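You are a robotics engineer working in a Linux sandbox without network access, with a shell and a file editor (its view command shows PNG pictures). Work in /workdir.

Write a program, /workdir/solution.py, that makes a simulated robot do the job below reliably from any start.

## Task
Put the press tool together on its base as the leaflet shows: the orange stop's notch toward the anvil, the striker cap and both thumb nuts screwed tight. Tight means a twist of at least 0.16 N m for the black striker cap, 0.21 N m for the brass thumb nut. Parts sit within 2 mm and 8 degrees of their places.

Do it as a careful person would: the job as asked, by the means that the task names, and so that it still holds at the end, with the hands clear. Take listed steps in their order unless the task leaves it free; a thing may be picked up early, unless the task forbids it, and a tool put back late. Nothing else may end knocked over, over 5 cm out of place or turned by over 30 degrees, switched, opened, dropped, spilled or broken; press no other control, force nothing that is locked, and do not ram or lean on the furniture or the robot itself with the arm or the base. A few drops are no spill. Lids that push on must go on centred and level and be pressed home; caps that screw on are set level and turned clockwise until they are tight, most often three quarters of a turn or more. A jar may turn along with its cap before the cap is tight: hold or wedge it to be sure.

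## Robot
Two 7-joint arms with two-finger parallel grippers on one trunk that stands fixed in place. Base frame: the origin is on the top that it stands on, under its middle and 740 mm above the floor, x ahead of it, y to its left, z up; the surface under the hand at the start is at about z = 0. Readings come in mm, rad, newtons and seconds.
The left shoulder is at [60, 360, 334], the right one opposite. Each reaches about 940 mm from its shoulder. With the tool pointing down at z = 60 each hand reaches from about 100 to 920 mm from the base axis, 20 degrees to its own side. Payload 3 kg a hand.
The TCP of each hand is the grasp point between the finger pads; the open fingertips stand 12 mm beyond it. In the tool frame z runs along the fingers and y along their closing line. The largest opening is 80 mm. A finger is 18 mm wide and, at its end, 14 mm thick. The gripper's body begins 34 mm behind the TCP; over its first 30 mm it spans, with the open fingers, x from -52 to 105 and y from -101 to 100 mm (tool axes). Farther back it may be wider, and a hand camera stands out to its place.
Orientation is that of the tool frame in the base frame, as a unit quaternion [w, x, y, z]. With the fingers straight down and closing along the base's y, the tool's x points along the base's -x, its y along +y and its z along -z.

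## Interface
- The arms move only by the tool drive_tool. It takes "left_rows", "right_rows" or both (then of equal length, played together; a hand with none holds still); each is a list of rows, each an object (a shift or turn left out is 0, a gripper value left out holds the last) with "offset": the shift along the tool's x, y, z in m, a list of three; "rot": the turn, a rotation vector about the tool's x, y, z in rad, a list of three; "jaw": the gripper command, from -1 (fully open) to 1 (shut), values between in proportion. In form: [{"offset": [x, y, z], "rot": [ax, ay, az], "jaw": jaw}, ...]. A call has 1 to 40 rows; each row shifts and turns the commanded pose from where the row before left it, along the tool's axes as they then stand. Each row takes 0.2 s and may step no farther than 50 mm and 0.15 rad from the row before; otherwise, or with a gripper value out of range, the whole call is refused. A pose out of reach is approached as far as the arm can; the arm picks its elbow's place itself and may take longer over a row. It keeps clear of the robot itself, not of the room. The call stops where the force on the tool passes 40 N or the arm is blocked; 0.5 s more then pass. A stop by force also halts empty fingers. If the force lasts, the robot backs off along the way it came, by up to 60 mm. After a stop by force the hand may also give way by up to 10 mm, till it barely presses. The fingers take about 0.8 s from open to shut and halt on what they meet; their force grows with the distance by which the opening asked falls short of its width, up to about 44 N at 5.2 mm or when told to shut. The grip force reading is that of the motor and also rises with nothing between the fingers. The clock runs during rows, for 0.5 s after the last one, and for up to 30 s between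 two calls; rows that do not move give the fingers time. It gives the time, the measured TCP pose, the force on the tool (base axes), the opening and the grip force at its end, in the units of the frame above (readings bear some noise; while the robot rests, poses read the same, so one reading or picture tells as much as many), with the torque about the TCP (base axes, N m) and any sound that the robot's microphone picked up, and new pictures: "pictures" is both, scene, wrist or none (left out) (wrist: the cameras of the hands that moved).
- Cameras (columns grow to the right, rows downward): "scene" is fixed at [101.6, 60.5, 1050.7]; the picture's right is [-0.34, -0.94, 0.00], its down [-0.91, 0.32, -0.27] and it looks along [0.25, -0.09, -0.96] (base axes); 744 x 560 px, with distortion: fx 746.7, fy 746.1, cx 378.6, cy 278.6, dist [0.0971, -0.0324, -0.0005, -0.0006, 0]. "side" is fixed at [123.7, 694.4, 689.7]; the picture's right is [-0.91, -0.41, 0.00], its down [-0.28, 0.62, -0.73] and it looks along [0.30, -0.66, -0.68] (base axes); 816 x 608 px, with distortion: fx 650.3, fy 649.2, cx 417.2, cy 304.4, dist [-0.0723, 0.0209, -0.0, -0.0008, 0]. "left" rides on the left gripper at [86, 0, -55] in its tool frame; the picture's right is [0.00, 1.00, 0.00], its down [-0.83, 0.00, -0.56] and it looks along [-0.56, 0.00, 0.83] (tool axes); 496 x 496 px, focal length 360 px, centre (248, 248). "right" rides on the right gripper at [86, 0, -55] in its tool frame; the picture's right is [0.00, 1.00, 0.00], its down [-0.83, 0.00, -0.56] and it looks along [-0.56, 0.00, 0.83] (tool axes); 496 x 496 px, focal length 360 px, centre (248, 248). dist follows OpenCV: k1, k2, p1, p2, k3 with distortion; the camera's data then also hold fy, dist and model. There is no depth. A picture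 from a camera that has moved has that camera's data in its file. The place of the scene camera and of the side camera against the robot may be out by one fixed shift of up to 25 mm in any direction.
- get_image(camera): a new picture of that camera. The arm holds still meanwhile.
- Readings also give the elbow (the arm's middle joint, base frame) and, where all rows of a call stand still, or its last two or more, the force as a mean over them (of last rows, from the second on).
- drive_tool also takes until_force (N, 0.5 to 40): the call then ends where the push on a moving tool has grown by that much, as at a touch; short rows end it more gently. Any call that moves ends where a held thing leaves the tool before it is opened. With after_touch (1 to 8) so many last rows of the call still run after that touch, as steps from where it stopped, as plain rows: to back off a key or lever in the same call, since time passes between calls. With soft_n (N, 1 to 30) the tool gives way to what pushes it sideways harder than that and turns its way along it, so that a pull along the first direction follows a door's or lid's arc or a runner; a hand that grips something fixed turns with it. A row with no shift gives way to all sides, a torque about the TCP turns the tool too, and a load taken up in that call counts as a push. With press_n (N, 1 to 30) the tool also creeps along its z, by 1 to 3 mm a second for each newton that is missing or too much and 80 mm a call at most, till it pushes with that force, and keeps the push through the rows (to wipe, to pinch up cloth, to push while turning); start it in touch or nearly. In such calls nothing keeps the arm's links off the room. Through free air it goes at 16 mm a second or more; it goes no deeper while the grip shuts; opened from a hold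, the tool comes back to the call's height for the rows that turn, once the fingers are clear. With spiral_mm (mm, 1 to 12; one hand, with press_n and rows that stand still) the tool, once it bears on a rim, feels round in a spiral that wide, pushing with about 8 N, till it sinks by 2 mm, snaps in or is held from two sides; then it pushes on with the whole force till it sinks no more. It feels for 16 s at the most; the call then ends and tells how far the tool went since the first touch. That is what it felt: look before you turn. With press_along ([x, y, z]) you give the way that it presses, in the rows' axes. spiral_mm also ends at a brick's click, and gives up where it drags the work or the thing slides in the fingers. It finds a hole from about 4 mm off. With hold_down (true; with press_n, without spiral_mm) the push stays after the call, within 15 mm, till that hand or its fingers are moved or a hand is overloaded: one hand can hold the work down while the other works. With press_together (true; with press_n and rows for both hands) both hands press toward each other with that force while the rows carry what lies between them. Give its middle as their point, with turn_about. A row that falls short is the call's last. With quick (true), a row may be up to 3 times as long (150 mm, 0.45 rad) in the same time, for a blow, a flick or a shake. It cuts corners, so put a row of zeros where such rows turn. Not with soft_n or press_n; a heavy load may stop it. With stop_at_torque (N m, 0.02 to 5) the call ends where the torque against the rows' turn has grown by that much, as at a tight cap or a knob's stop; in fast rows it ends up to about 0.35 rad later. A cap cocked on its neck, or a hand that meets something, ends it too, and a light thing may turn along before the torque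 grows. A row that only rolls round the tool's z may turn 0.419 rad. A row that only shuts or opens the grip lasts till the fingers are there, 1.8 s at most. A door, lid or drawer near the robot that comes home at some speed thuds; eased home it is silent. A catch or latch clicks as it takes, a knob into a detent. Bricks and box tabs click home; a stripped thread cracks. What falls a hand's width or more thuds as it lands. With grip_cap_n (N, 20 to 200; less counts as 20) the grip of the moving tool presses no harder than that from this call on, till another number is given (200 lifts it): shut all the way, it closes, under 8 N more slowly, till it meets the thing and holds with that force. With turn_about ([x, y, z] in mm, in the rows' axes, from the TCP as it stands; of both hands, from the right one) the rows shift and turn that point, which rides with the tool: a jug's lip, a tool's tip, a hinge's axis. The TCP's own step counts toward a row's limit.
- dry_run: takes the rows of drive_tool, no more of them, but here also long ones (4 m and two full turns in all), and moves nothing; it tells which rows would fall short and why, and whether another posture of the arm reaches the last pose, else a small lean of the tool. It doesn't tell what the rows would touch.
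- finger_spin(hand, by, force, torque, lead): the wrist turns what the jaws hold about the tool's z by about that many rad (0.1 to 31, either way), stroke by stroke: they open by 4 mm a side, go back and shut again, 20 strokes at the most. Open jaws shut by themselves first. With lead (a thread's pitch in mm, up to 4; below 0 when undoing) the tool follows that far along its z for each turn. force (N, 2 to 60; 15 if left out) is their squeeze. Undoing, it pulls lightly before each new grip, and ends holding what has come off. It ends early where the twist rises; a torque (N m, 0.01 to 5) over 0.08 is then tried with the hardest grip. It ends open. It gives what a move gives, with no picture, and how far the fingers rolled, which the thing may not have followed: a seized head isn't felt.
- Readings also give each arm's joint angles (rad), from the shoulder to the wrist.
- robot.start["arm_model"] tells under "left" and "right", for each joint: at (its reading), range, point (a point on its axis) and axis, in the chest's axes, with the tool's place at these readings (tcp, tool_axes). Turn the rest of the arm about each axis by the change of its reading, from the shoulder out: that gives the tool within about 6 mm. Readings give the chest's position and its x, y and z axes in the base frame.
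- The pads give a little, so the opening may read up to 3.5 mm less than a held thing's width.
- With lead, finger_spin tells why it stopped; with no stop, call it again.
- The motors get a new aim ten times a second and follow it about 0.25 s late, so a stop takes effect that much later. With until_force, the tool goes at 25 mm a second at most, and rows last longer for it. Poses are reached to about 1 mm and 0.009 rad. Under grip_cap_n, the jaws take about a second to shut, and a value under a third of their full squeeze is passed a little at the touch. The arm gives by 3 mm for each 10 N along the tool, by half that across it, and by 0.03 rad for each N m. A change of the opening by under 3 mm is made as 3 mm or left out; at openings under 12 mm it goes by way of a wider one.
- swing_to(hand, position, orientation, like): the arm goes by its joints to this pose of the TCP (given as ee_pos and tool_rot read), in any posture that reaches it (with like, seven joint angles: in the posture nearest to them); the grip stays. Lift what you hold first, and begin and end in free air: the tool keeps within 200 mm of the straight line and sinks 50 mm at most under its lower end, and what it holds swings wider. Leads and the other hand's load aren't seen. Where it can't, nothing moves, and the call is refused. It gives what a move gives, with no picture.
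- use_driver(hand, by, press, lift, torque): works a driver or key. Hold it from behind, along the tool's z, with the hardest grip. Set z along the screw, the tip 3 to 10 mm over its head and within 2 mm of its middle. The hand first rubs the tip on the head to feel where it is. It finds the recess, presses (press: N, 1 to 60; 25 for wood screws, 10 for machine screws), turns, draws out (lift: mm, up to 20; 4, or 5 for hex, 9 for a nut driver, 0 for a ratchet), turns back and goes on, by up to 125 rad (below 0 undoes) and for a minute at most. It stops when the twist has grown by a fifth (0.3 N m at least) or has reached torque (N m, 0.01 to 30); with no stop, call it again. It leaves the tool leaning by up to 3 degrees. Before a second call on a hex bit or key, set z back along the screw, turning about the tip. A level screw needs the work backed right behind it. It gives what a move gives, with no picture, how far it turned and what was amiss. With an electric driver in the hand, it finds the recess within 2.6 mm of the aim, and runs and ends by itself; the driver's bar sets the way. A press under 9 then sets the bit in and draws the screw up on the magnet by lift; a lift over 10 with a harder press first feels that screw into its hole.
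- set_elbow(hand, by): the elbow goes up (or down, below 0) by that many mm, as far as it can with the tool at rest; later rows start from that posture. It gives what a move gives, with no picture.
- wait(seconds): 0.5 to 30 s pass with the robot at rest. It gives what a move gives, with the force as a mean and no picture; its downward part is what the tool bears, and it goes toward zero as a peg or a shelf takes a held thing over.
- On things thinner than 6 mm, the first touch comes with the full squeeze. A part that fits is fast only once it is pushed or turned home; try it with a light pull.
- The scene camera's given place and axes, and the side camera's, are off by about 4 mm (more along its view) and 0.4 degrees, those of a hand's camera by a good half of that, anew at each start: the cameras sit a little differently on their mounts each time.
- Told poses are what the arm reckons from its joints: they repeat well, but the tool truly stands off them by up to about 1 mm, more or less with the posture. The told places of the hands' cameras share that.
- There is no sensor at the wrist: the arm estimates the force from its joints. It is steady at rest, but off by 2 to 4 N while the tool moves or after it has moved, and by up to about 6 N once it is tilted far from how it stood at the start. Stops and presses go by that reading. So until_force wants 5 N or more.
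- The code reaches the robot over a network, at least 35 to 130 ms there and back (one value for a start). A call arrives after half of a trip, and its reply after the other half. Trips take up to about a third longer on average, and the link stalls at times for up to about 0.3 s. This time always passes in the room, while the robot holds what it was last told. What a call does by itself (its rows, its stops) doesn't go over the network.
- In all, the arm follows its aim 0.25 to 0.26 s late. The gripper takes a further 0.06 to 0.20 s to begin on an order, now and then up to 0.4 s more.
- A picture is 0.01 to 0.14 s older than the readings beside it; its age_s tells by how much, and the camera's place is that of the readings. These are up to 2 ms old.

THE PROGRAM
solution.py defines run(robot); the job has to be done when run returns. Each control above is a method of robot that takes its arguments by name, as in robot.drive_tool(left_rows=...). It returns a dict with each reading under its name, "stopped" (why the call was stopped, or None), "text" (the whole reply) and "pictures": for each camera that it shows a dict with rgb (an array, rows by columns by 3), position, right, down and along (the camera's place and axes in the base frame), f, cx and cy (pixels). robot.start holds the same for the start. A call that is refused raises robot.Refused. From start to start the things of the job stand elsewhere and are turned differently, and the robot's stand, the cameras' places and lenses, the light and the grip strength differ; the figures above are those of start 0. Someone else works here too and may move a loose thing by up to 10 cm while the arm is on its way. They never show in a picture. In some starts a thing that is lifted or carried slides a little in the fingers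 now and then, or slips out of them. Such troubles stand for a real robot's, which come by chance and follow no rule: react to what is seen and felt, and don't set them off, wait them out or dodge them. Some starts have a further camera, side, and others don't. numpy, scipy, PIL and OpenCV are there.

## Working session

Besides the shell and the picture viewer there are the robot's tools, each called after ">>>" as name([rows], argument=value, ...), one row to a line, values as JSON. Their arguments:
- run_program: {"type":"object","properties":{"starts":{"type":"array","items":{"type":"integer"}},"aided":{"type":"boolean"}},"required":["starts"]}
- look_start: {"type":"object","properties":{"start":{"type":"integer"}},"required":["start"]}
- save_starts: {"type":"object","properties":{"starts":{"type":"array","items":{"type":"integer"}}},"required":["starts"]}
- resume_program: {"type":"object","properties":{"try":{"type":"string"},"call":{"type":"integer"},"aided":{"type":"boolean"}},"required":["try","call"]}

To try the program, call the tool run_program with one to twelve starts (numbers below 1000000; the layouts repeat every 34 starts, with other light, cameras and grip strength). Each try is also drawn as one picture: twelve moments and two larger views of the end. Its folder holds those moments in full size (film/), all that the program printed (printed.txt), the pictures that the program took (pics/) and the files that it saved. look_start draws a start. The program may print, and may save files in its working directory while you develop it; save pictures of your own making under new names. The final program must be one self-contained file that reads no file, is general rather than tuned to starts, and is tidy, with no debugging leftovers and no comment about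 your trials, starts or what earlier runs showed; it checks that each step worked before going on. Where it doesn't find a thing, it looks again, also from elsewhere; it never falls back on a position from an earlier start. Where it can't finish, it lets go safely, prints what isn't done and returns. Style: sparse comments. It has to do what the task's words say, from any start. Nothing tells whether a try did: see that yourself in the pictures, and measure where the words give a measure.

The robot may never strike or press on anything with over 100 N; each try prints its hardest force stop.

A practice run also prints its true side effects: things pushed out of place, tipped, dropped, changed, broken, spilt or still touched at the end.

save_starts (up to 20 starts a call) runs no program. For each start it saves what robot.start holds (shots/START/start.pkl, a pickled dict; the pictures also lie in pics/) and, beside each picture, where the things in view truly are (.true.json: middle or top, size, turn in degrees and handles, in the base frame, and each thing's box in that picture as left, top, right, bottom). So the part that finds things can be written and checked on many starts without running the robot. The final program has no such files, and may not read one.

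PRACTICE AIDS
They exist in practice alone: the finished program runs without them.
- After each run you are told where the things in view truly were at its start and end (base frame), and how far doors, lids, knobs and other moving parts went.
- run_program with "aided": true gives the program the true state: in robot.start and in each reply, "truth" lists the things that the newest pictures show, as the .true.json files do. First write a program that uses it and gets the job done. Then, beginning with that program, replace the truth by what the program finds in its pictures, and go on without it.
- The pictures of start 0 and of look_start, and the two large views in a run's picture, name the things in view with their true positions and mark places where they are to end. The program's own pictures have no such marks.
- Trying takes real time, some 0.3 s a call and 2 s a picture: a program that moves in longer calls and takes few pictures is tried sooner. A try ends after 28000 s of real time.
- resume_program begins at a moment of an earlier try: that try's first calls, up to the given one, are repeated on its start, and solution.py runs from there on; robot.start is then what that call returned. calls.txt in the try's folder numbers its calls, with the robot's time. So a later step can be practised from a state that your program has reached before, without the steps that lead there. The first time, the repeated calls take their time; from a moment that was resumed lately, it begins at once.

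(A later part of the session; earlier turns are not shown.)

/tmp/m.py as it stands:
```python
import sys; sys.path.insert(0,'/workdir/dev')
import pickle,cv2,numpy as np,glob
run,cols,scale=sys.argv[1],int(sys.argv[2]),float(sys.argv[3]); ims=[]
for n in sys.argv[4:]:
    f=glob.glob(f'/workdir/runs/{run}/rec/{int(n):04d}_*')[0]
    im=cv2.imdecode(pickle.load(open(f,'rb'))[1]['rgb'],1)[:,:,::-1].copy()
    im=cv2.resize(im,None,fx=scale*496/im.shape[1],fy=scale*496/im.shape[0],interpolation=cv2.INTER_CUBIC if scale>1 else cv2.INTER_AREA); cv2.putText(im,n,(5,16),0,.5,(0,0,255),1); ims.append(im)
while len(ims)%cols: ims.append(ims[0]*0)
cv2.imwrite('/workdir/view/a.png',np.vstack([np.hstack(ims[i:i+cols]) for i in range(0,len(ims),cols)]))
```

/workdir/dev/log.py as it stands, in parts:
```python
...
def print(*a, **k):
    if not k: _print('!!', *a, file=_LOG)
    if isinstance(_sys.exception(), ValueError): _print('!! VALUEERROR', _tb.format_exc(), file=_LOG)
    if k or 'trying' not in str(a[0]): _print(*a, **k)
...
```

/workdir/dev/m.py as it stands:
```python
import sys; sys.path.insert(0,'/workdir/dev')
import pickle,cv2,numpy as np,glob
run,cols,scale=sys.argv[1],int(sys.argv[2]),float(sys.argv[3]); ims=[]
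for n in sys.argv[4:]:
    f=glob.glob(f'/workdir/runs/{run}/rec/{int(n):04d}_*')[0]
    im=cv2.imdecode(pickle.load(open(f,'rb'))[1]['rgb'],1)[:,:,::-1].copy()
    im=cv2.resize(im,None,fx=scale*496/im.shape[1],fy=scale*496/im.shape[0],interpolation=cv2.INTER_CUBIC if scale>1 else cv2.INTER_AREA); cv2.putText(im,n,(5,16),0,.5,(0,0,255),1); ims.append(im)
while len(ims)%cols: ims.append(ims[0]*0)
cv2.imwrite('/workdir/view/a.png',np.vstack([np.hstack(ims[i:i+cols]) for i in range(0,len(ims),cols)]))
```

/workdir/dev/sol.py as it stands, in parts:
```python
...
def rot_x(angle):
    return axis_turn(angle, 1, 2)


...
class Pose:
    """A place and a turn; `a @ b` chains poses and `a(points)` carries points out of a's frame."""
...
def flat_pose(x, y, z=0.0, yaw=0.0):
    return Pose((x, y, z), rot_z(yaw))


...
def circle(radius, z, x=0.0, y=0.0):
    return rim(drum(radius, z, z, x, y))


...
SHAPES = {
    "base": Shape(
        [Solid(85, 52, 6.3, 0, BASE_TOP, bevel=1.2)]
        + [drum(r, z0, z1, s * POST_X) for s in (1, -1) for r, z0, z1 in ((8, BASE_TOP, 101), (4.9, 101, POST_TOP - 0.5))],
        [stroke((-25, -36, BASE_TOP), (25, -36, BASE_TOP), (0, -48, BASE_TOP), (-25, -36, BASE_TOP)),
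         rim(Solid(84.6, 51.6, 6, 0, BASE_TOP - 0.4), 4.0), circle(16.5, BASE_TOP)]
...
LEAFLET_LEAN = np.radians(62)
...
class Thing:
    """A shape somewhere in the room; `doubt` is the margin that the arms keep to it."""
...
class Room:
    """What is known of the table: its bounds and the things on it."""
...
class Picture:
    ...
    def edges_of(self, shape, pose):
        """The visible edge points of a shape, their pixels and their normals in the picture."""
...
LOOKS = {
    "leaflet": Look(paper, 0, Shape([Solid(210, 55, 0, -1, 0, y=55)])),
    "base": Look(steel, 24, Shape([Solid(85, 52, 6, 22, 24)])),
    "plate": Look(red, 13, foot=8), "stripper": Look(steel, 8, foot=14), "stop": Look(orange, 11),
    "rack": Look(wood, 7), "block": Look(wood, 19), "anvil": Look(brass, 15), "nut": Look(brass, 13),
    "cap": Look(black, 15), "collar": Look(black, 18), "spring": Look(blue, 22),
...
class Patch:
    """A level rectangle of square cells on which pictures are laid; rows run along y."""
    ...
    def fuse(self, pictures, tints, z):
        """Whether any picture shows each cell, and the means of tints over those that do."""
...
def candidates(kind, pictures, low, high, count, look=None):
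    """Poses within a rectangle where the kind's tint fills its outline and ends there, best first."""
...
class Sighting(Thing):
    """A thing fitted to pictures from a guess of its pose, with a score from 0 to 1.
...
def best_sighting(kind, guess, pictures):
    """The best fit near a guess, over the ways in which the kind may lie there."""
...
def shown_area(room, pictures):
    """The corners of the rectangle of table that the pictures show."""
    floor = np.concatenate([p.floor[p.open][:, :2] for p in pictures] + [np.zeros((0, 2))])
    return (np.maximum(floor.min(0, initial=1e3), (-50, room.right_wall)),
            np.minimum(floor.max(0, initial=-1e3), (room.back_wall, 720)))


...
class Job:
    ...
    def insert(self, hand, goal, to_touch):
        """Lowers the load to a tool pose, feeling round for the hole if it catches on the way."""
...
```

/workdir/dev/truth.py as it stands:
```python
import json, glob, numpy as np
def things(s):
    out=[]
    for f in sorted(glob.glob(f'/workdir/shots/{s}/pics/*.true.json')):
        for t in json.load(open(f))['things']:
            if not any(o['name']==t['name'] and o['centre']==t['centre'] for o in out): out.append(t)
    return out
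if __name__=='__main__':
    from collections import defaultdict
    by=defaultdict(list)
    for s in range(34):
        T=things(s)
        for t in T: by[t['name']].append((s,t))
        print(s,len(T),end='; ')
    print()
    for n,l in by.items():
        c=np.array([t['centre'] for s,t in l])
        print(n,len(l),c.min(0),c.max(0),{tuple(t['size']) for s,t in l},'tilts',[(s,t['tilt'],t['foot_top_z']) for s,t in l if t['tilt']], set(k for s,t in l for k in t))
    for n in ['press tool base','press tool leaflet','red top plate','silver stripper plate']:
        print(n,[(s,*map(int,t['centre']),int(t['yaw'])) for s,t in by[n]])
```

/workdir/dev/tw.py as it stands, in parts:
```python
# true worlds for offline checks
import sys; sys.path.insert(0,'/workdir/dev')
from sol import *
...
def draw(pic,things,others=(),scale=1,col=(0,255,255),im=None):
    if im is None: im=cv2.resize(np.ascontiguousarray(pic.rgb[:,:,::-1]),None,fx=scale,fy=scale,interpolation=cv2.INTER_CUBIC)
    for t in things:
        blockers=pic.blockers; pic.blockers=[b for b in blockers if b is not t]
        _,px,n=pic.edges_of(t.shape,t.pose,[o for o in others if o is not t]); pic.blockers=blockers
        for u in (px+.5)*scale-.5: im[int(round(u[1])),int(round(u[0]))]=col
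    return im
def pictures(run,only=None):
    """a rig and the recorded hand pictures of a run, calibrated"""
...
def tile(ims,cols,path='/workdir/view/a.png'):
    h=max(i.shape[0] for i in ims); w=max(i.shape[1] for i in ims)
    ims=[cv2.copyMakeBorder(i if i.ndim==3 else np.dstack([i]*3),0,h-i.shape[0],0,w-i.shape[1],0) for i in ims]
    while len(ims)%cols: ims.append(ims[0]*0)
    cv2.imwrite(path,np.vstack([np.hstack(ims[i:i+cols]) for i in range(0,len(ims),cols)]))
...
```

```bash
cd /workdir; grep -n "" runs/028_start61/log.txt | sed -n '75,200p' | cut -c1-210
```

```text
75:  #48 t135.8 swing l [227.5 -20.4  56.3] F [-0.2 -2.3  1. ] Tz -0.07 gap 29.2 32.3   
76:  #49 t137.6 swing l [274.8 -60.6 121.2] F [-1.  -1.8 -0.7] Tz 0.16 gap 29.2 32.3   
77:  #50 t138.6 swing l [275.1 -60.3  68.6] F [-2.2 -0.3  1.4] Tz 0.18 gap 29.2 32.8   
78:  #51 t140.1 drive l [275.4 -60.3  68.6] F [-1.6  0.5  2.3] Tz 0.13 gap 80.0 0.0   
79:  #52 t141.8 drive l [275.4 -60.2  68.5] F [-1.7  0.5  2.2] Tz 0.13 gap 0.0 24.2   
80:DROP anvil [275.4 -60.2  68.5]
81:!! dropped on purpose; trying again
82:> recover seat:anvil
83:  #53 t143.4 wait r [ 529.  -359.4  625.5] F [-0.2  0.  -0.1] Tz -0.07 gap 80.0 0.0 {'seconds': 1.0}  
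84:  #54 t144.2 drive l [275.4 -60.2  68.5] F [-1.6  0.5  2.3] Tz 0.12 gap 0.0 24.3   
85:  #55 t146.7 drive l [275.1 -60.4 114.2] F [-0.4 -1.9  1.9] Tz -0.01 gap 0.0 24.5 {'until_force': 20}  
86:  #56 t148.4 drive l [275.  -60.4 114. ] F [-0.4 -2.   1.8] Tz -0.01 gap 80.0 0.1   
87:> find_lost anvil
88:  #57 t151.2 swing l [528.2 360.6 625.7] F [ 2.4 -2.1  1.5] Tz 0.15 gap 80.0 0.1   
89:  #58 t155.6 swing r [ 396.4 -129.4  275.5] F [ 1.  -0.7  1.6] Tz -0.09 gap 80.0 0.0   
90:  #59 pic right
91:> search []
92:< inventory {'anvil': 1} missing {} -590.0 690.0 0.2s
93:     <anvil [264.  -65.5  11. ] tilt 0 s0.60 sh0.60 n88 t0.93 c0.00 err [ 1.  -0.5  0. ] true tilt 180>
94:  #60 t160.4 swing r [ 528.6 -360.1  625.9] F [-1.1  0.6 -0.1] Tz -0.1 gap 80.0 0.1   
95:  #61 t163.0 swing l [186.7 -65.5 195.8] F [ 0.9 -1.6  1.8] Tz 0.04 gap 80.0 0.2   
96:  #62 pic left
97:  #63 t170.0 swing l [ 302.6 -132.4  195.7] F [ 0.5 -1.   1.4] Tz -0.02 gap 80.0 0.1   
98:  #64 pic left
99:  #65 t173.8 swing l [303.2   1.2 196. ] F [ 0.8 -1.   1.3] Tz 0.02 gap 80.0 0.0   
100:  #66 pic left
101:< inspect <anvil [264.  -64.4  11. ] tilt 180 s0.60 sh0.60 n88 t0.93 c0.00 err [1.  0.6 0. ] true tilt 180> [<anvil [264.  -64.4  11. ] tilt 180 s0.42 sh0.42 n180 t0.90 c0.00 err [1.  0.6 0. ] true tilt 180
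102:< direct_pick -> None 5.8s
103:> set_aside <anvil [264.  -64.4  11. ] tilt 180 s0.60 sh0.60 n88 t0.93 c0.00 err [1.  0.6 0. ] true tilt 180>
104:< direct_pick -> [leg(left 0.5 gap 52) grip(30 1.7 askew 0.0 lie 1) leg(left 3.6 gap 38)] 0.4s
105:> pick <anvil [264.  -64.4  11. ] tilt 180 s0.60 sh0.60 n88 t0.93 c0.00 err [1.  0.6 0. ] true tilt 180> leg(right 0.9 gap 52) grip(30 1.7 askew 0.0 lie 2) leg(right 2.1 gap 44)
106:  #67 t185.2 drive r [ 528.7 -359.9  625.8] F [-0.7  0.4  0. ] Tz -0.13 gap 52.0 0.1   
107:  #68 t187.7 swing l [528.5 360.5 625.9] F [ 1.8 -2.7  0.6] Tz 0.13 gap 80.0 0.1   
108:  #69 t192.3 swing r [283.1 -58.9 129.1] F [ 1.1 -0.6  0.9] Tz -0.24 gap 52.0 0.0   
109:  #70 t193.4 swing r [283.8 -59.4  76.6] F [-0.9  0.1  0.6] Tz 0.08 gap 52.0 0.0   
110:  #71 pic right
111:< find_part -> True <anvil [263.2 -64.8  11. ] tilt 180 s0.83 sh0.83 n66 t0.96 c0.00 err [0.2 0.2 0. ] true tilt 180> 0.1s
112:  #72 t195.1 drive r [268.  -63.4  45.4] F [1.1 0.7 0.8] Tz 0.04 gap 52.0 0.0   
113:  #73 t196.8 drive r [268.3 -63.5  20. ] F [1.  0.7 1.7] Tz 0.04 gap 52.0 0.0 {'until_force': 12}  
114:  #74 pic right
115:< find_part -> True <anvil [263.  -64.9  11. ] tilt 180 s0.84 sh0.84 n68 t0.91 c0.12 err [-0.   0.1  0. ] true tilt 180> 0.1s
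116:  #75 t198.0 drive r [268.1 -63.5  20.1] F [1.  0.7 1.7] Tz 0.04 gap 52.0 0.1   
117:  #76 t199.8 drive r [268.2 -63.5  20.1] F [1.1 0.8 1.7] Tz 0.03 gap 29.0 32.3   
118:  #77 t201.1 drive r [282.6 -59.5  76.5] F [ 0.9 -0.2 -2.3] Tz -0.16 gap 29.0 31.7   
119:> put_down right
120:< direct_pick -> [leg(left 0.6 gap 52) grip(30 1.7 askew 0.0 lie 1) leg(left 3.7 gap 38)] 0.6s
121:  #78 t203.3 swing r [ 412.1 -100.3  182.9] F [-0.9  0.8 -2.6] Tz -0.22 gap 29.0 31.9   
122:  #79 t205.2 swing r [561.5  91.9 123.6] F [-22.4  -6.2  15.9] Tz 0.14 gap 29.0 32.4   
123:  #80 t206.2 swing r [561.6  94.1 124.3] F [-5.1 -2.4  2.2] Tz -0.06 gap 29.2 32.1  the force on the tool passed its limit at 50 N (the readings 
124:!! the right arm was stopped on its way: stopped (right hand): the force on the tool passed its limit at 50 N (the readings are from after the stop); the commanded pose is now the measured one; trying again
125:> recover seat:anvil
126:  #81 t207.9 wait r [561.7  94.2 124.4] F [-5.1 -2.3  2.9] Tz -0.05 gap 29.2 31.4 {'seconds': 1.0}  
127:  #82 t210.3 drive r [562.6  93.8 169. ] F [-0.5  0.5 -1. ] Tz -0.19 gap 29.2 31.7 {'until_force': 20}  
128:> deliver right seat:anvil
129:> put_down right
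130:< direct_pick -> [leg(left 0.6 gap 52) grip(30 1.7 askew 0.0 lie 1) leg(left 3.7 gap 38)] 0.6s
131:  #83 t212.5 swing r [558.1 229.7 123.9] F [-6.  -2.   3.9] Tz -0.17 gap 29.2 31.9   
132:  #84 t214.0 swing r [474.5 351.6  86.4] F [-0.1  0.7 -2.7] Tz -0.26 gap 29.2 31.7  the force on the tool passed its limit at 40 N (the readings 
133:!! the right arm was stopped on its way: stopped (right hand): the force on the tool passed its limit at 40 N (the readings are from after the stop); the commanded pose is now the measured one; trying again
134:> recover seat:anvil
135:  #85 t215.7 wait r [474.2 351.8  86.6] F [0.8 1.1 1.4] Tz -0.19 gap 29.2 32.2 {'seconds': 1.0}  
136:  #86 t218.2 drive r [473.4 352.5 132.1] F [ 0.8  0.8 -1.7] Tz -0.28 gap 29.2 32.6 {'until_force': 20}  
137:> deliver right seat:anvil
138:> put_down right
139:< direct_pick -> [leg(left 0.6 gap 52) grip(30 1.7 askew 0.0 lie 1) leg(left 3.7 gap 38)] 0.5s
140:  #87 t220.2 swing r [447.3 369.7  77.4] F [0.5 0.7 0.3] Tz -0.16 gap 29.2 31.9  the force on the tool passed its limit at 40 N (the readings 
141:!! the right arm was stopped on its way: stopped (right hand): the force on the tool passed its limit at 40 N (the readings are from after the stop); the commanded pose is now the measured one; trying again
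142:> recover seat:anvil
143:  #88 t221.8 wait r [447.4 369.7  77.5] F [0.5 0.8 0.4] Tz -0.17 gap 29.2 32.2 {'seconds': 1.0}  
144:  #89 t224.4 drive r [448.2 369.3 122.3] F [ 0.1  0.7 -1.1] Tz -0.16 gap 29.2 32.0 {'until_force': 20}  
145:> deliver right seat:anvil
146:> put_down right
147:< direct_pick -> [leg(left 0.6 gap 52) grip(30 1.7 askew 0.0 lie 1) leg(left 3.7 gap 38)] 0.6s
148:  #90 t226.5 swing r [442.4 375.   75.2] F [2.  1.3 0.9] Tz 0.02 gap 29.2 32.4  the arm was blocked (forearm on something outside); the comm 
149:!! the right arm was stopped on its way: stopped (right hand): the arm was blocked (forearm on something outside); the commanded pose is now the measured one; trying again
150:> recover seat:anvil
151:  #91 t228.1 wait r [442.4 374.9  75.2] F [1.9 1.2 1. ] Tz 0.02 gap 29.2 32.3 {'seconds': 1.0}  
152:  #92 t230.6 drive r [442.9 374.7 120.3] F [ 0.2  1.4 -1.2] Tz -0.25 gap 29.2 31.7 {'until_force': 20}  
153:> deliver right seat:anvil
154:> put_down right
155:< direct_pick -> [leg(left 0.6 gap 52) grip(30 1.7 askew 0.0 lie 1) leg(left 3.7 gap 38)] 0.5s
156:  #93 t232.7 swing r [441.3 376.4  75.6] F [0.7 0.9 0.4] Tz -0.09 gap 29.2 31.5  the arm was blocked (forearm on something outside); the comm 
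157:!! the right arm was stopped on its way: stopped (right hand): the arm was blocked (forearm on something outside); the commanded pose is now the measured one; trying again
158:> recover seat:anvil
159:  #94 t234.3 wait r [441.3 376.7  76.2] F [0.  0.7 0.2] Tz -0.1 gap 29.2 32.3 {'seconds': 1.0}  
160:  #95 t236.8 drive r [441.5 377.  121.7] F [ 0.9  1.1 -0.9] Tz -0.19 gap 29.2 32.2 {'until_force': 20}  
161:> deliver right seat:anvil
162:> put_down right
163:< direct_pick -> [leg(left 0.6 gap 52) grip(30 1.7 askew 0.0 lie 1) leg(left 3.7 gap 38)] 0.6s
164:  #96 t238.8 swing r [442.3 375.   74.4] F [ 0.3 -0.7  1. ] Tz -0.04 gap 29.2 32.0  the arm was blocked; the commanded pose is now the measured  
165:!! Giving up: the right arm was stopped on its way: stopped (right hand): the arm was blocked; the commanded pose is now the measured one
166:> finish
167:> put_down right
168:< direct_pick -> [leg(left 0.6 gap 52) grip(30 1.7 askew 0.0 lie 1) leg(left 3.7 gap 38)] 0.5s
169:  #97 t240.3 swing r [442.7 374.6  74.9] F [-1.9 -2.  -4.9] Tz -0.19 gap 29.2 32.1   
170:  #98 t241.5 drive r [442.8 376.4  74.9] F [0.7 0.6 1. ] Tz -0.26 gap 29.2 32.7  the arm was blocked; the commanded pose is now the measured  
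171:  #99 t242.6 drive r [441.2 377.6  73.5] F [ 2.2 -0.2  0.9] Tz 0.03 gap 29.2 32.1 {'until_force': 7} the arm was blocked; the commanded pose is now the measured  
172:  #100 t243.8 drive r [441.7 377.7  74.3] F [1.2 0.5 0.4] Tz -0.14 gap 80.0 0.0   
173:  #101 t245.1 drive r [440.9 377.  133.5] F [0.3 0.6 1.5] Tz -0.16 gap 80.0 0.1   
174:  #102 t247.6 swing r [471.1  11.1 197.3] F [-0.7  1.6  0.6] Tz -0.07 gap 80.0 0.0   
175:  #103 t250.5 swing r [ 529.1 -360.   625.8] F [1.1 0.9 0.7] Tz -0.21 gap 80.0 0.1   
176:!! Not done: anvil, dowel, dowel, stop, collar, collar, stripper, spring, spring, plate, punch, cap, nut, nut
177:cpu 56.565997463
```

```bash
cd /workdir; grep -v "^  #" runs/028_start61/log.txt | head -28 | cut -c1-260; ls runs/028_start61/rec | head -14 | tr '\n' ' '; python3 dev/m.py 028_start61 4 0.75 $(ls runs/028_start61/rec | head -12 | cut -c1-4)
```

```text
< inventory  missing {} -590.0 690.0 25.8s
     <leaflet [ 692.7 -536.4    0. ] tilt 62 s0.55 sh0.55 n119 t1.00 c0.30 >
     <leaflet [688.2 516.8   0. ] tilt 62 s0.46 sh0.57 n87 t0.99 c0.43 >
     <base [363.   97.4  60.8] tilt 0 s0.67 sh0.67 n1302 t0.93 c0.13 err [-3.  -0.6 -0.2] true tilt 0>
     <plate [102.6 161.   10. ] tilt 0 s0.81 sh0.81 n626 t0.98 c0.04 err [2.6 1.  0. ] true tilt 0>
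     <stripper [231.8 257.2  18. ] tilt 0 s0.59 sh0.59 n503 t0.89 c0.14 err [1.8 0.2 0. ] true tilt 0>
     <block [ 334.2 -305.6   10. ] tilt 0 s0.48 sh0.48 n546 t0.95 c0.05 >
     <rack [286.6 267.7   7. ] tilt 0 s0.67 sh0.67 n593 t0.82 c0.06 err [ 2.6 -0.3  0. ] true tilt 0>
     <stop [197.9 114.8   6. ] tilt 0 s0.85 sh0.85 n367 t0.90 c0.00 err [1.9 0.8 0. ] true tilt 0>
     <anvil [ 189.5 -160.    11. ] tilt 0 s0.91 sh0.91 n268 t0.95 c0.00 err [1.5 1.  0. ] true tilt 0>
     <nut [ 204.3 -313.8    8. ] tilt 0 s0.68 sh0.68 n222 t0.91 c0.00 err [0.3 1.2 0. ] true tilt 0>
     <nut [ 299.  -167.7    8. ] tilt 0 s0.62 sh0.62 n207 t0.92 c0.02 err [1.  0.3 0. ] true tilt 0>
     <collar [ 132.4 -161.    13. ] tilt 0 s0.87 sh0.87 n256 t0.85 c0.00 err [1.4 1.  0. ] true tilt 0>
     <collar [173.7 -31.   13. ] tilt 0 s0.85 sh0.85 n168 t0.85 c0.00 err [1.7 0.  0. ] true tilt 0>
     <cap [   8.2 -176.    16. ] tilt 0 s0.82 sh0.82 n159 t0.86 c0.00 err [1.2 1.  0. ] true tilt 0>
     <spring [272.2  67.6  16. ] tilt 0 s0.71 sh0.71 n240 t0.85 c0.03 err [2.2 0.6 0. ] true tilt 0>
     <spring [ 489.7 -318.1   16. ] tilt 0 s0.68 sh0.68 n256 t0.98 c0.01 err [-1.3 -0.1  0. ] true tilt 0>
     <punch [ 140.4 -259.1   33.5] tilt 0 s0.87 sh0.87 n274 t0.96 c0.25 err [ 1.4 -0.1 -0.5] true tilt 0>
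     <dowel [ 336.4 -259.4   23. ] tilt 0 s0.62 sh0.63 n123 t0.77 c0.40 err [1.4 0.6 0. ] true tilt 0>
     <dowel [ 335.3 -299.    23. ] tilt 0 s0.49 sh0.55 n127 t0.73 c0.40 err [-0.7  1.   0. ] true tilt 0>
< clutter [([470.0, 659.0], [62.0, 25.0]), ([274.0, 515.0], [68.0, 70.0]), ([548.0, -61.0], [216.0, 100.0])]
< inspect <plate [ 99.7 159.7  10. ] tilt 0 s0.81 sh0.81 n626 t0.98 c0.04 err [-0.3 -0.3  0. ] true tilt 0> [<plate [ 99.7 159.7  10. ] tilt 0 s0.79 sh0.79 n508 t0.97 c0.05 err [-0.3 -0.3  0. ] true tilt 0>] kept 2.9s
< inspect <stripper [230.1 257.4  16.4] tilt 0 s0.59 sh0.59 n503 t0.89 c0.14 err [ 0.1  0.4 -1.6] true tilt 0> [<stripper [230.1 257.4  16.4] tilt 0 s0.53 sh0.83 n387 t0.82 c0.13 err [ 0.1  0.4 -1.6] true tilt 0>] kept 2.5s
< direct_pick -> [leg(left 0.8 gap 52) grip(30 0.0 askew 0.0 lie 0) leg(left 1.8 gap 38)] 1.5s
> pick <anvil [ 189.5 -160.    11. ] tilt 0 s0.91 sh0.91 n268 t0.95 c0.00 err [1.5 1.  0. ] true tilt 0> leg(left 0.8 gap 52) grip(30 0.0 askew 0.0 lie 0) leg(left 1.8 gap 38)
< find_part -> True <anvil [ 188.5 -160.9   11. ] tilt 0 s0.89 sh0.89 n88 t0.94 c0.07 err [0.5 0.1 0. ] true tilt 0> 0.1s
< find_part -> True <anvil [ 188.  -160.9   11. ] tilt 0 s0.87 sh0.87 n92 t0.82 c0.19 err [0.  0.1 0. ] true tilt 0> 0.1s
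DROP anvil [275.4 -60.2  68.5]
0004_right.pkl 0006_right.pkl 0008_right.pkl 0010_right.pkl 0012_right.pkl 0015_left.pkl 0017_left.pkl 0019_left.pkl 0021_left.pkl 0024_right.pkl 0026_right.pkl 0030_left.pkl 0034_right.pkl 0040_left.pkl 
```

View /workdir/view/a.png

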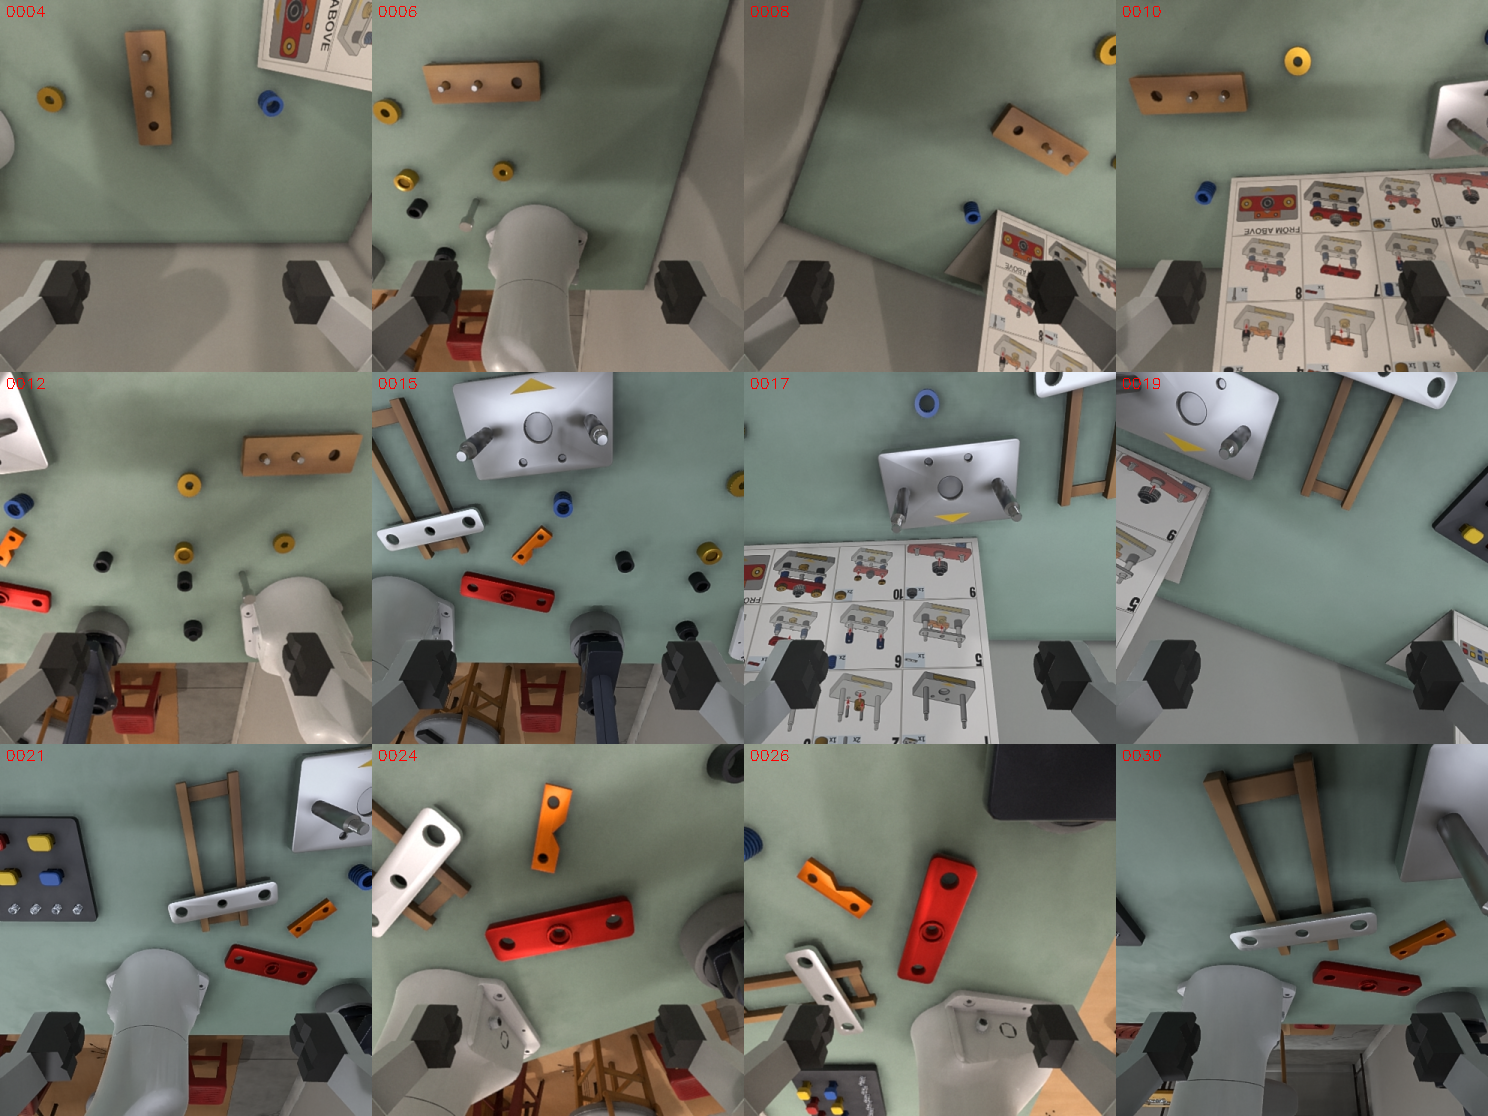

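```bash
cd /workdir; cat > /tmp/t61.py <<'E'
import sys; sys.path.insert(0,'/workdir/dev')
from tw import *
rig,pics=pictures('028_start61',set(range(22)))
room=Room(); room.right_wall=-590; room.back_wall=690
low,high=shown_area(room,pics); print(low,high)
for c in candidates('leaflet',pics,low,high,6):
    s=best_sighting('leaflet',c,pics); print(c.pos,np.degrees(c.yaw),'->',s.pose.pos,np.degrees(s.pose.yaw),s.score,s.fit.share,s.fit.count,s.tinted,s.crowded,s.cover)
a=np.radians(-87)
P=flat_pose(556,-61,0,a)@Pose((0,-96.5,0),rot_x(LEAFLET_LEAN))
s=Sighting('leaflet',P,pics,10.);print(P.pos,s.pose.pos,s.score,s.fit.share,s.fit.count,s.tinted,s.crowded,s.cover)
ims=[draw(p,[Thing('leaflet',P)],scale=1) if 0 else p.rgb[:,:,::-1].copy() for p in pics]
for im,p in zip(ims,pics):
    for pose,col in ((P,(0,255,255)),(s.pose,(0,0,255))):
        for u in p.edges_of(SHAPES['leaflet'],pose)[1]: cv2.circle(im,tuple(int(x) for x in u),1,col,-1)
patch=Patch(low-100,high+200,3.)
_,like,unlike=patch.fuse(pics,[paper,LOOKS['leaflet'].unlike_surroundings],0)
tile([ims[i] for i in (0,2,3,6,7)]+[np.uint8(255*like)[:496,:496]],3)
E
python3 /tmp/t61.py
```

```text
[ -50. -590.] [690. 720.]
[474.73 -65.27   0.  ] -94.01070456591576 -> [470.12 -56.02   0.  ] -91.38306073587856 0.3797388683348769 0.49092796265998695 228 0.9586418145245615 0.8169794468318715 1.2527472527472527
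[688.51 537.2    0.  ] -94.01070456591576 -> [688.17 516.77   0.  ] -89.9091437661565 0.45787545787545786 0.5747126436781609 87 0.9913780311994915 0.42857142857142855 0.47802197802197804
[ 688.51 -492.83    0.  ] -94.01070456591576 -> [ 692.65 -536.44    0.  ] -89.43944564272442 0.5543478949150097 0.5543478949150097 119 1.0 0.3 0.6538461538461539
[183.21 401.16   0.  ] -94.01070456591576 -> [166.76 427.84   0.  ] -95.71644360704583 0.0 0.20356433116186404 176 0.18225416455243248 0.3388420837490182 0.967032967032967
[299.82 167.95   0.  ] -90.0 -> [308.19 132.25   0.  ] -89.47679658662909 0.003107992134516821 0.06917339144006861 254 0.5597941366717679 0.7676127254962921 1.3956043956043955
[ 688.51 -259.61    0.  ] -90.0 -> [ 690.77 -217.74    0.  ] -89.9254969729082 0.27292662277124263 0.3343734498598437 205 0.9931164682562175 0.8357142859271595 1.1263736263736264
[459.63 -66.05   0.  ] [460.41 -66.73   0.  ] 0.7922705314009661 0.7922705314009661 207 0.965199358188189 0.25 1.1373626373626373
```

View /workdir/view/a.png

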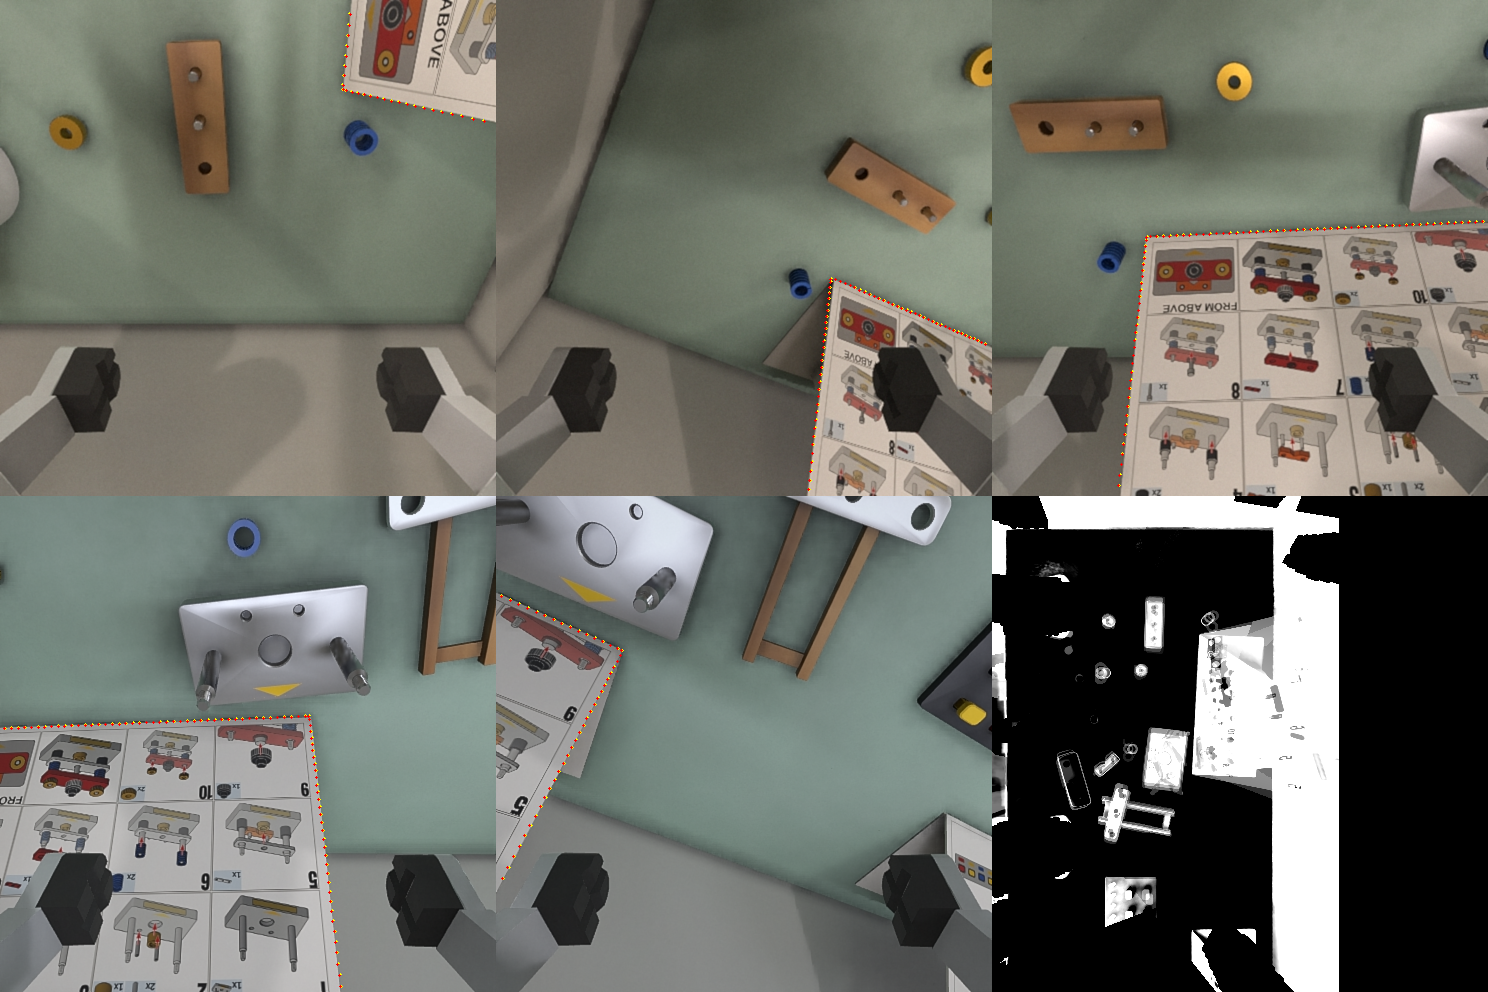

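```bash
cd /workdir; for d in runs/02[2-8]_*; do echo -n "$(basename $d) L$(( ${d#*start} % 34 )) "; grep -m1 "^< inventory" $d/log.txt | awk '{printf "%s %s | ", $(NF-2), $(NF-1)}'; grep -m3 "^     <leaflet" $d/log.txt | sed 's/ *<leaflet //; s/tilt 62//; s/sh.*//' | tr '\n' ' '; grep -m1 "^< clutter" $d/log.txt | sed 's/\.0//g; s/< clutter//'; echo; done | grep -v '^$' | sort -k2.2n | cut -c1-230
```

```text
022_start75 L7 
023_start75 L7 -540.0 745.0 | [515.5  66.    0. ]  s0.43  [747.4 722.6   0. ]  s0.40   [([324, 549], [52, 72]), ([236, 321], [20, 16])]
023_start83 L15 -1039.7 745.0 | [ 536.9 -454.6    0. ]  s0.91  [501.1 369.1   0. ]  s0.89   [([396, 593], [20, 12]), ([306, 377], [136, 30]), ([324, 99], [98, 72])]
024_start68 L0 -595.0 745.0 | [ 742.6 -270.8    0. ]  s0.60  [516.7  12.3   0. ]  s0.58   [([652, 636], [34, 28]), ([320, 520], [74, 72])]
024_start71 L3 -540.0 745.0 | [518.4  58.4   0. ]  s0.88  [745.7 686.3   0. ]  s0.36   [([322, 547], [50, 74])]
024_start77 L9 -640.0 745.0 | [523.5 -18.4   0. ]  s0.88   [([650, 600], [119, 55]), ([322, 495], [94, 74])]
024_start92 L24 -640.0 745.0 | [520.4 -69.5   0. ]  s0.91   [([642, 603], [123, 62]), ([322, 493], [96, 70])]
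025_start102 L0 -590.0 745.0 | [517.1  10.9   0. ]  s0.70   [([650, 643], [40, 30]), ([320, 521], [74, 72])]
025_start105 L3 -540.0 740.0 | [526.1  54.5   0. ]  s0.49  [735.1 709.    0. ]  s0.42   [([654, 663], [22, 18]), ([322, 543], [46, 70])]
025_start108 L6 -640.9000000000001 745.0 | [523.8  12.1   0. ]  s0.77  [ 743.  -333.9    0. ]  s0.60   [([649, 605], [117, 57]), ([320, 494], [98, 72])]
025_start111 L9 -640.0 745.0 | [526.4 -18.6   0. ]  s0.80   [([659, 609], [109, 52]), ([320, 495], [98, 72])]
025_start114 L12 -639.9 745.0 | [531.6 -70.9   0. ]  s0.86   [([657, 607], [112, 52]), ([320, 495], [94, 72])]
025_start117 L15 -1039.5 745.0 | [ 536.4 -453.7    0. ]  s0.94  [501.9 370.    0. ]  s0.84   [([398, 594], [20, 14]), ([306, 378], [136, 30]), ([322, 100], [98, 70])]
025_start70 L2 -1040.3 740.0 | [ 515.6 -372.8    0. ]  s0.91  [499.9 368.6   0. ]  s0.80   [([306, 377], [136, 30]), ([322, 97], [96, 70]), ([134, -627], [12, 14])]
025_start72 L4 -590.0 695.0 | [456.  -58.4   0. ]  s0.68  [ 696.3 -492.5    0. ]  s0.54   [([466, 680], [48, 21]), ([272, 517], [70, 72])]
025_start83 L15 -1039.7 745.0 | [501. 369.   0.]  s0.87  [ 537. -455.    0.]  s0.86   [([396, 591], [22, 12]), ([306, 377], [136, 30]), ([324, 99], [98, 72])]
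025_start89 L21 -740.9000000000001 745.0 | [ 501.6 -140.8    0. ]  s0.84  [ 738.7 -689.2    0. ]  s0.54   [([600, 580], [124, 104]), ([320, 398], [98, 72])]
025_start91 L23 -540.0 740.0 | [513.   73.9   0. ]  s0.85  [742.  721.7   0. ]  s0.42   [([664, 663], [14, 12]), ([322, 547], [50, 70])]
025_start99 L31 -640.0 740.0 | [489.   80.8   0. ]  s0.80  [ 743.8 -290.4    0. ]  s0.67   [([618, 605], [56, 62]), ([322, 493], [96, 70])]
026_start114 L12 -639.9 745.0 | [531.5 -71.    0. ]  s0.87   [([657, 607], [112, 52]), ([320, 495], [94, 72])]
026_start70 L2 -1040.3 740.0 | [ 515.8 -372.7    0. ]  s0.92  [499.8 368.8   0. ]  s0.83   [([394, 593], [20, 14]), ([310, 377], [136, 30]), ([322, 97], [96, 70])]
026_start72 L4 -590.0 695.0 | [455.9 -58.2   0. ]  s0.71  [ 696.1 -487.9    0. ]  s0.48   [([472, 681], [38, 24]), ([272, 515], [68, 72])]
026_start74 L6 -639.7 745.0 | [524.2  12.    0. ]  s0.83   [([700, 703], [10, 4]), ([620, 607], [58, 60]), ([322, 495], [98, 70])]
026_start78 L10 -540.0 745.0 | [533.4  17.9   0. ]  s0.82  [746.7 725.7   0. ]  s0.40   [([664, 665], [16, 16]), ([322, 547], [50, 74])]
026_start79 L11 -1039.3 740.0 | [499.1 371.3   0. ]  s0.97  [ 530.9 -548.1    0. ]  s0.39   [([392, 590], [16, 12]), ([306, 374], [136, 30]), ([322, 98], [96, 70])]
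026_start83 L15 -1039.7 745.0 | [501.1 369.1   0. ]  s0.89  [ 537.3 -454.8    0. ]  s0.85   [([396, 593], [20, 12]), ([306, 377], [136, 30]), ([322, 99], [98, 74])]
026_start84 L16 -738.4000000000001 740.0 | [ 529.5 -149.8    0. ]  s0.90  [ 757.7 -673.6    0. ]  s0.39   [([598, 583], [128, 102]), ([322, 399], [96, 70])]
026_start86 L18 -540.0 745.0 | [527.4  69.6   0. ]  s0.77   [([322, 549], [52, 70])]
026_start87 L19 -741.5999999999999 745.0 | [533.6 -81.7   0. ]  s0.82  [ 745.7 -656.     0. ]  s0.53   [([600, 587], [132, 104]), ([322, 399], [96, 74])]
026_start88 L20 -540.0 745.0 | [522.2 -12.6   0. ]  s0.70  [740.9 472.3   0. ]  s0.65   [([322, 547], [50, 70])]
026_start93 L25 -742.5999999999999 745.0 | [ 532.  -118.6    0. ]  s0.69  [ 745.6 -702.8    0. ]  s0.51   [([600, 586], [132, 104]), ([324, 398], [72, 96])]
027_start114 L12 -639.9 745.0 | [531.3 -70.8   0. ]  s0.87   [([657, 607], [112, 52]), ([320, 495], [94, 72])]
027_start143 L7 -540.0 745.0 | [511.3  68.6   0. ]  s0.55   [([322, 547], [50, 70])]
027_start144 L8 -545.0 745.0 | [506.   48.4   0. ]  s0.78  [737.9 718.1   0. ]  s0.39   [([658, 670], [26, 18]), ([322, 542], [46, 70])]
027_start149 L13 -640.0 695.0 | [472.4 -36.5   0. ]  s0.92  [ 698.4 -471.8    0. ]  s0.43   [([540, 633], [84, 92]), ([272, 491], [90, 72])]
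027_start150 L14 -946.4000000000001 745.0 | [ 520.7 -410.1    0. ]  s0.91  [498.3 470.9   0. ]  s0.72   [([306, 451], [112, 30]), ([322, 199], [96, 70])]
027_start158 L22 -540.0 740.0 | [503.5  65.6   0. ]  s0.72   [([660, 669], [20, 16]), ([320, 539], [46, 72])]
027_start160 L24 -635.0 745.0 | [518.3 -68.4   0. ]  s0.96  [ 739.9 -343.9    0. ]  s0.56   [([622, 618], [64, 70]), ([324, 496], [98, 72])]
027_start69 L1 -540.0 745.0 | [497.8 -50.8   0. ]  s0.80  [744.1 416.4   0. ]  s0.73   [([660, 667], [22, 16]), ([322, 543], [46, 70])]
027_start73 L5 -540.0 750.0 | [535.2  39.4   0. ]  s0.94  [749.8 728.4   0. ]  s0.38   [([668, 665], [16, 16]), ([324, 549], [52, 72])]
027_start79 L11 -1039.3 740.0 | [499.1 371.6   0. ]  s0.77  [ 530.9 -547.8    0. ]  s0.38   [([392, 590], [16, 12]), ([308, 374], [31, 137]), ([322, 98], [96, 70])]
027_start85 L17 -640.0 745.0 | [500.6 -26.8   0. ]  s0.89  [ 741.8 -331.9    0. ]  s0.49   [([700, 707], [10, 4]), ([626, 617], [64, 62]), ([322, 497], [96, 70])]
027_start94 L26 -540.0 745.0 | [548.1  47.5   0. ]  s0.47  [745.  721.8   0. ]  s0.39   [([668, 661], [12, 12]), ([322, 549], [52, 70])]
028_start61 L27 -590.0 690.0 | [ 692.7 -536.4    0. ]  s0.55  [688.2 516.8   0. ]  s0.46   [([470, 659], [62, 25]), ([274, 515], [68, 70]), ([548, -61], [216, 100])]
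028_start62 L28 -540.0 695.0 | [473.7  67.8   0. ]  s0.78  [ 694.  -486.2    0. ]  s0.42   [([462, 677], [12, 10]), ([272, 543], [46, 72])]
028_start63 L29 -738.5 745.0 | [483.7 -82.9   0. ]  s0.76   [([600, 584], [130, 104]), ([324, 398], [96, 72])]
028_start64 L30 -837.7 745.0 | [ 481.  -151.6    0. ]  s0.72   [([306, 531], [84, 30]), ([600, 541], [178, 104]), ([320, 299], [100, 72])]grep: runs/022_start75/log.txt: No such file or directory
grep: runs/022_start75/log.txt: No such file or directory
grep: runs/022_start75/log.txt: No such file or directory
```

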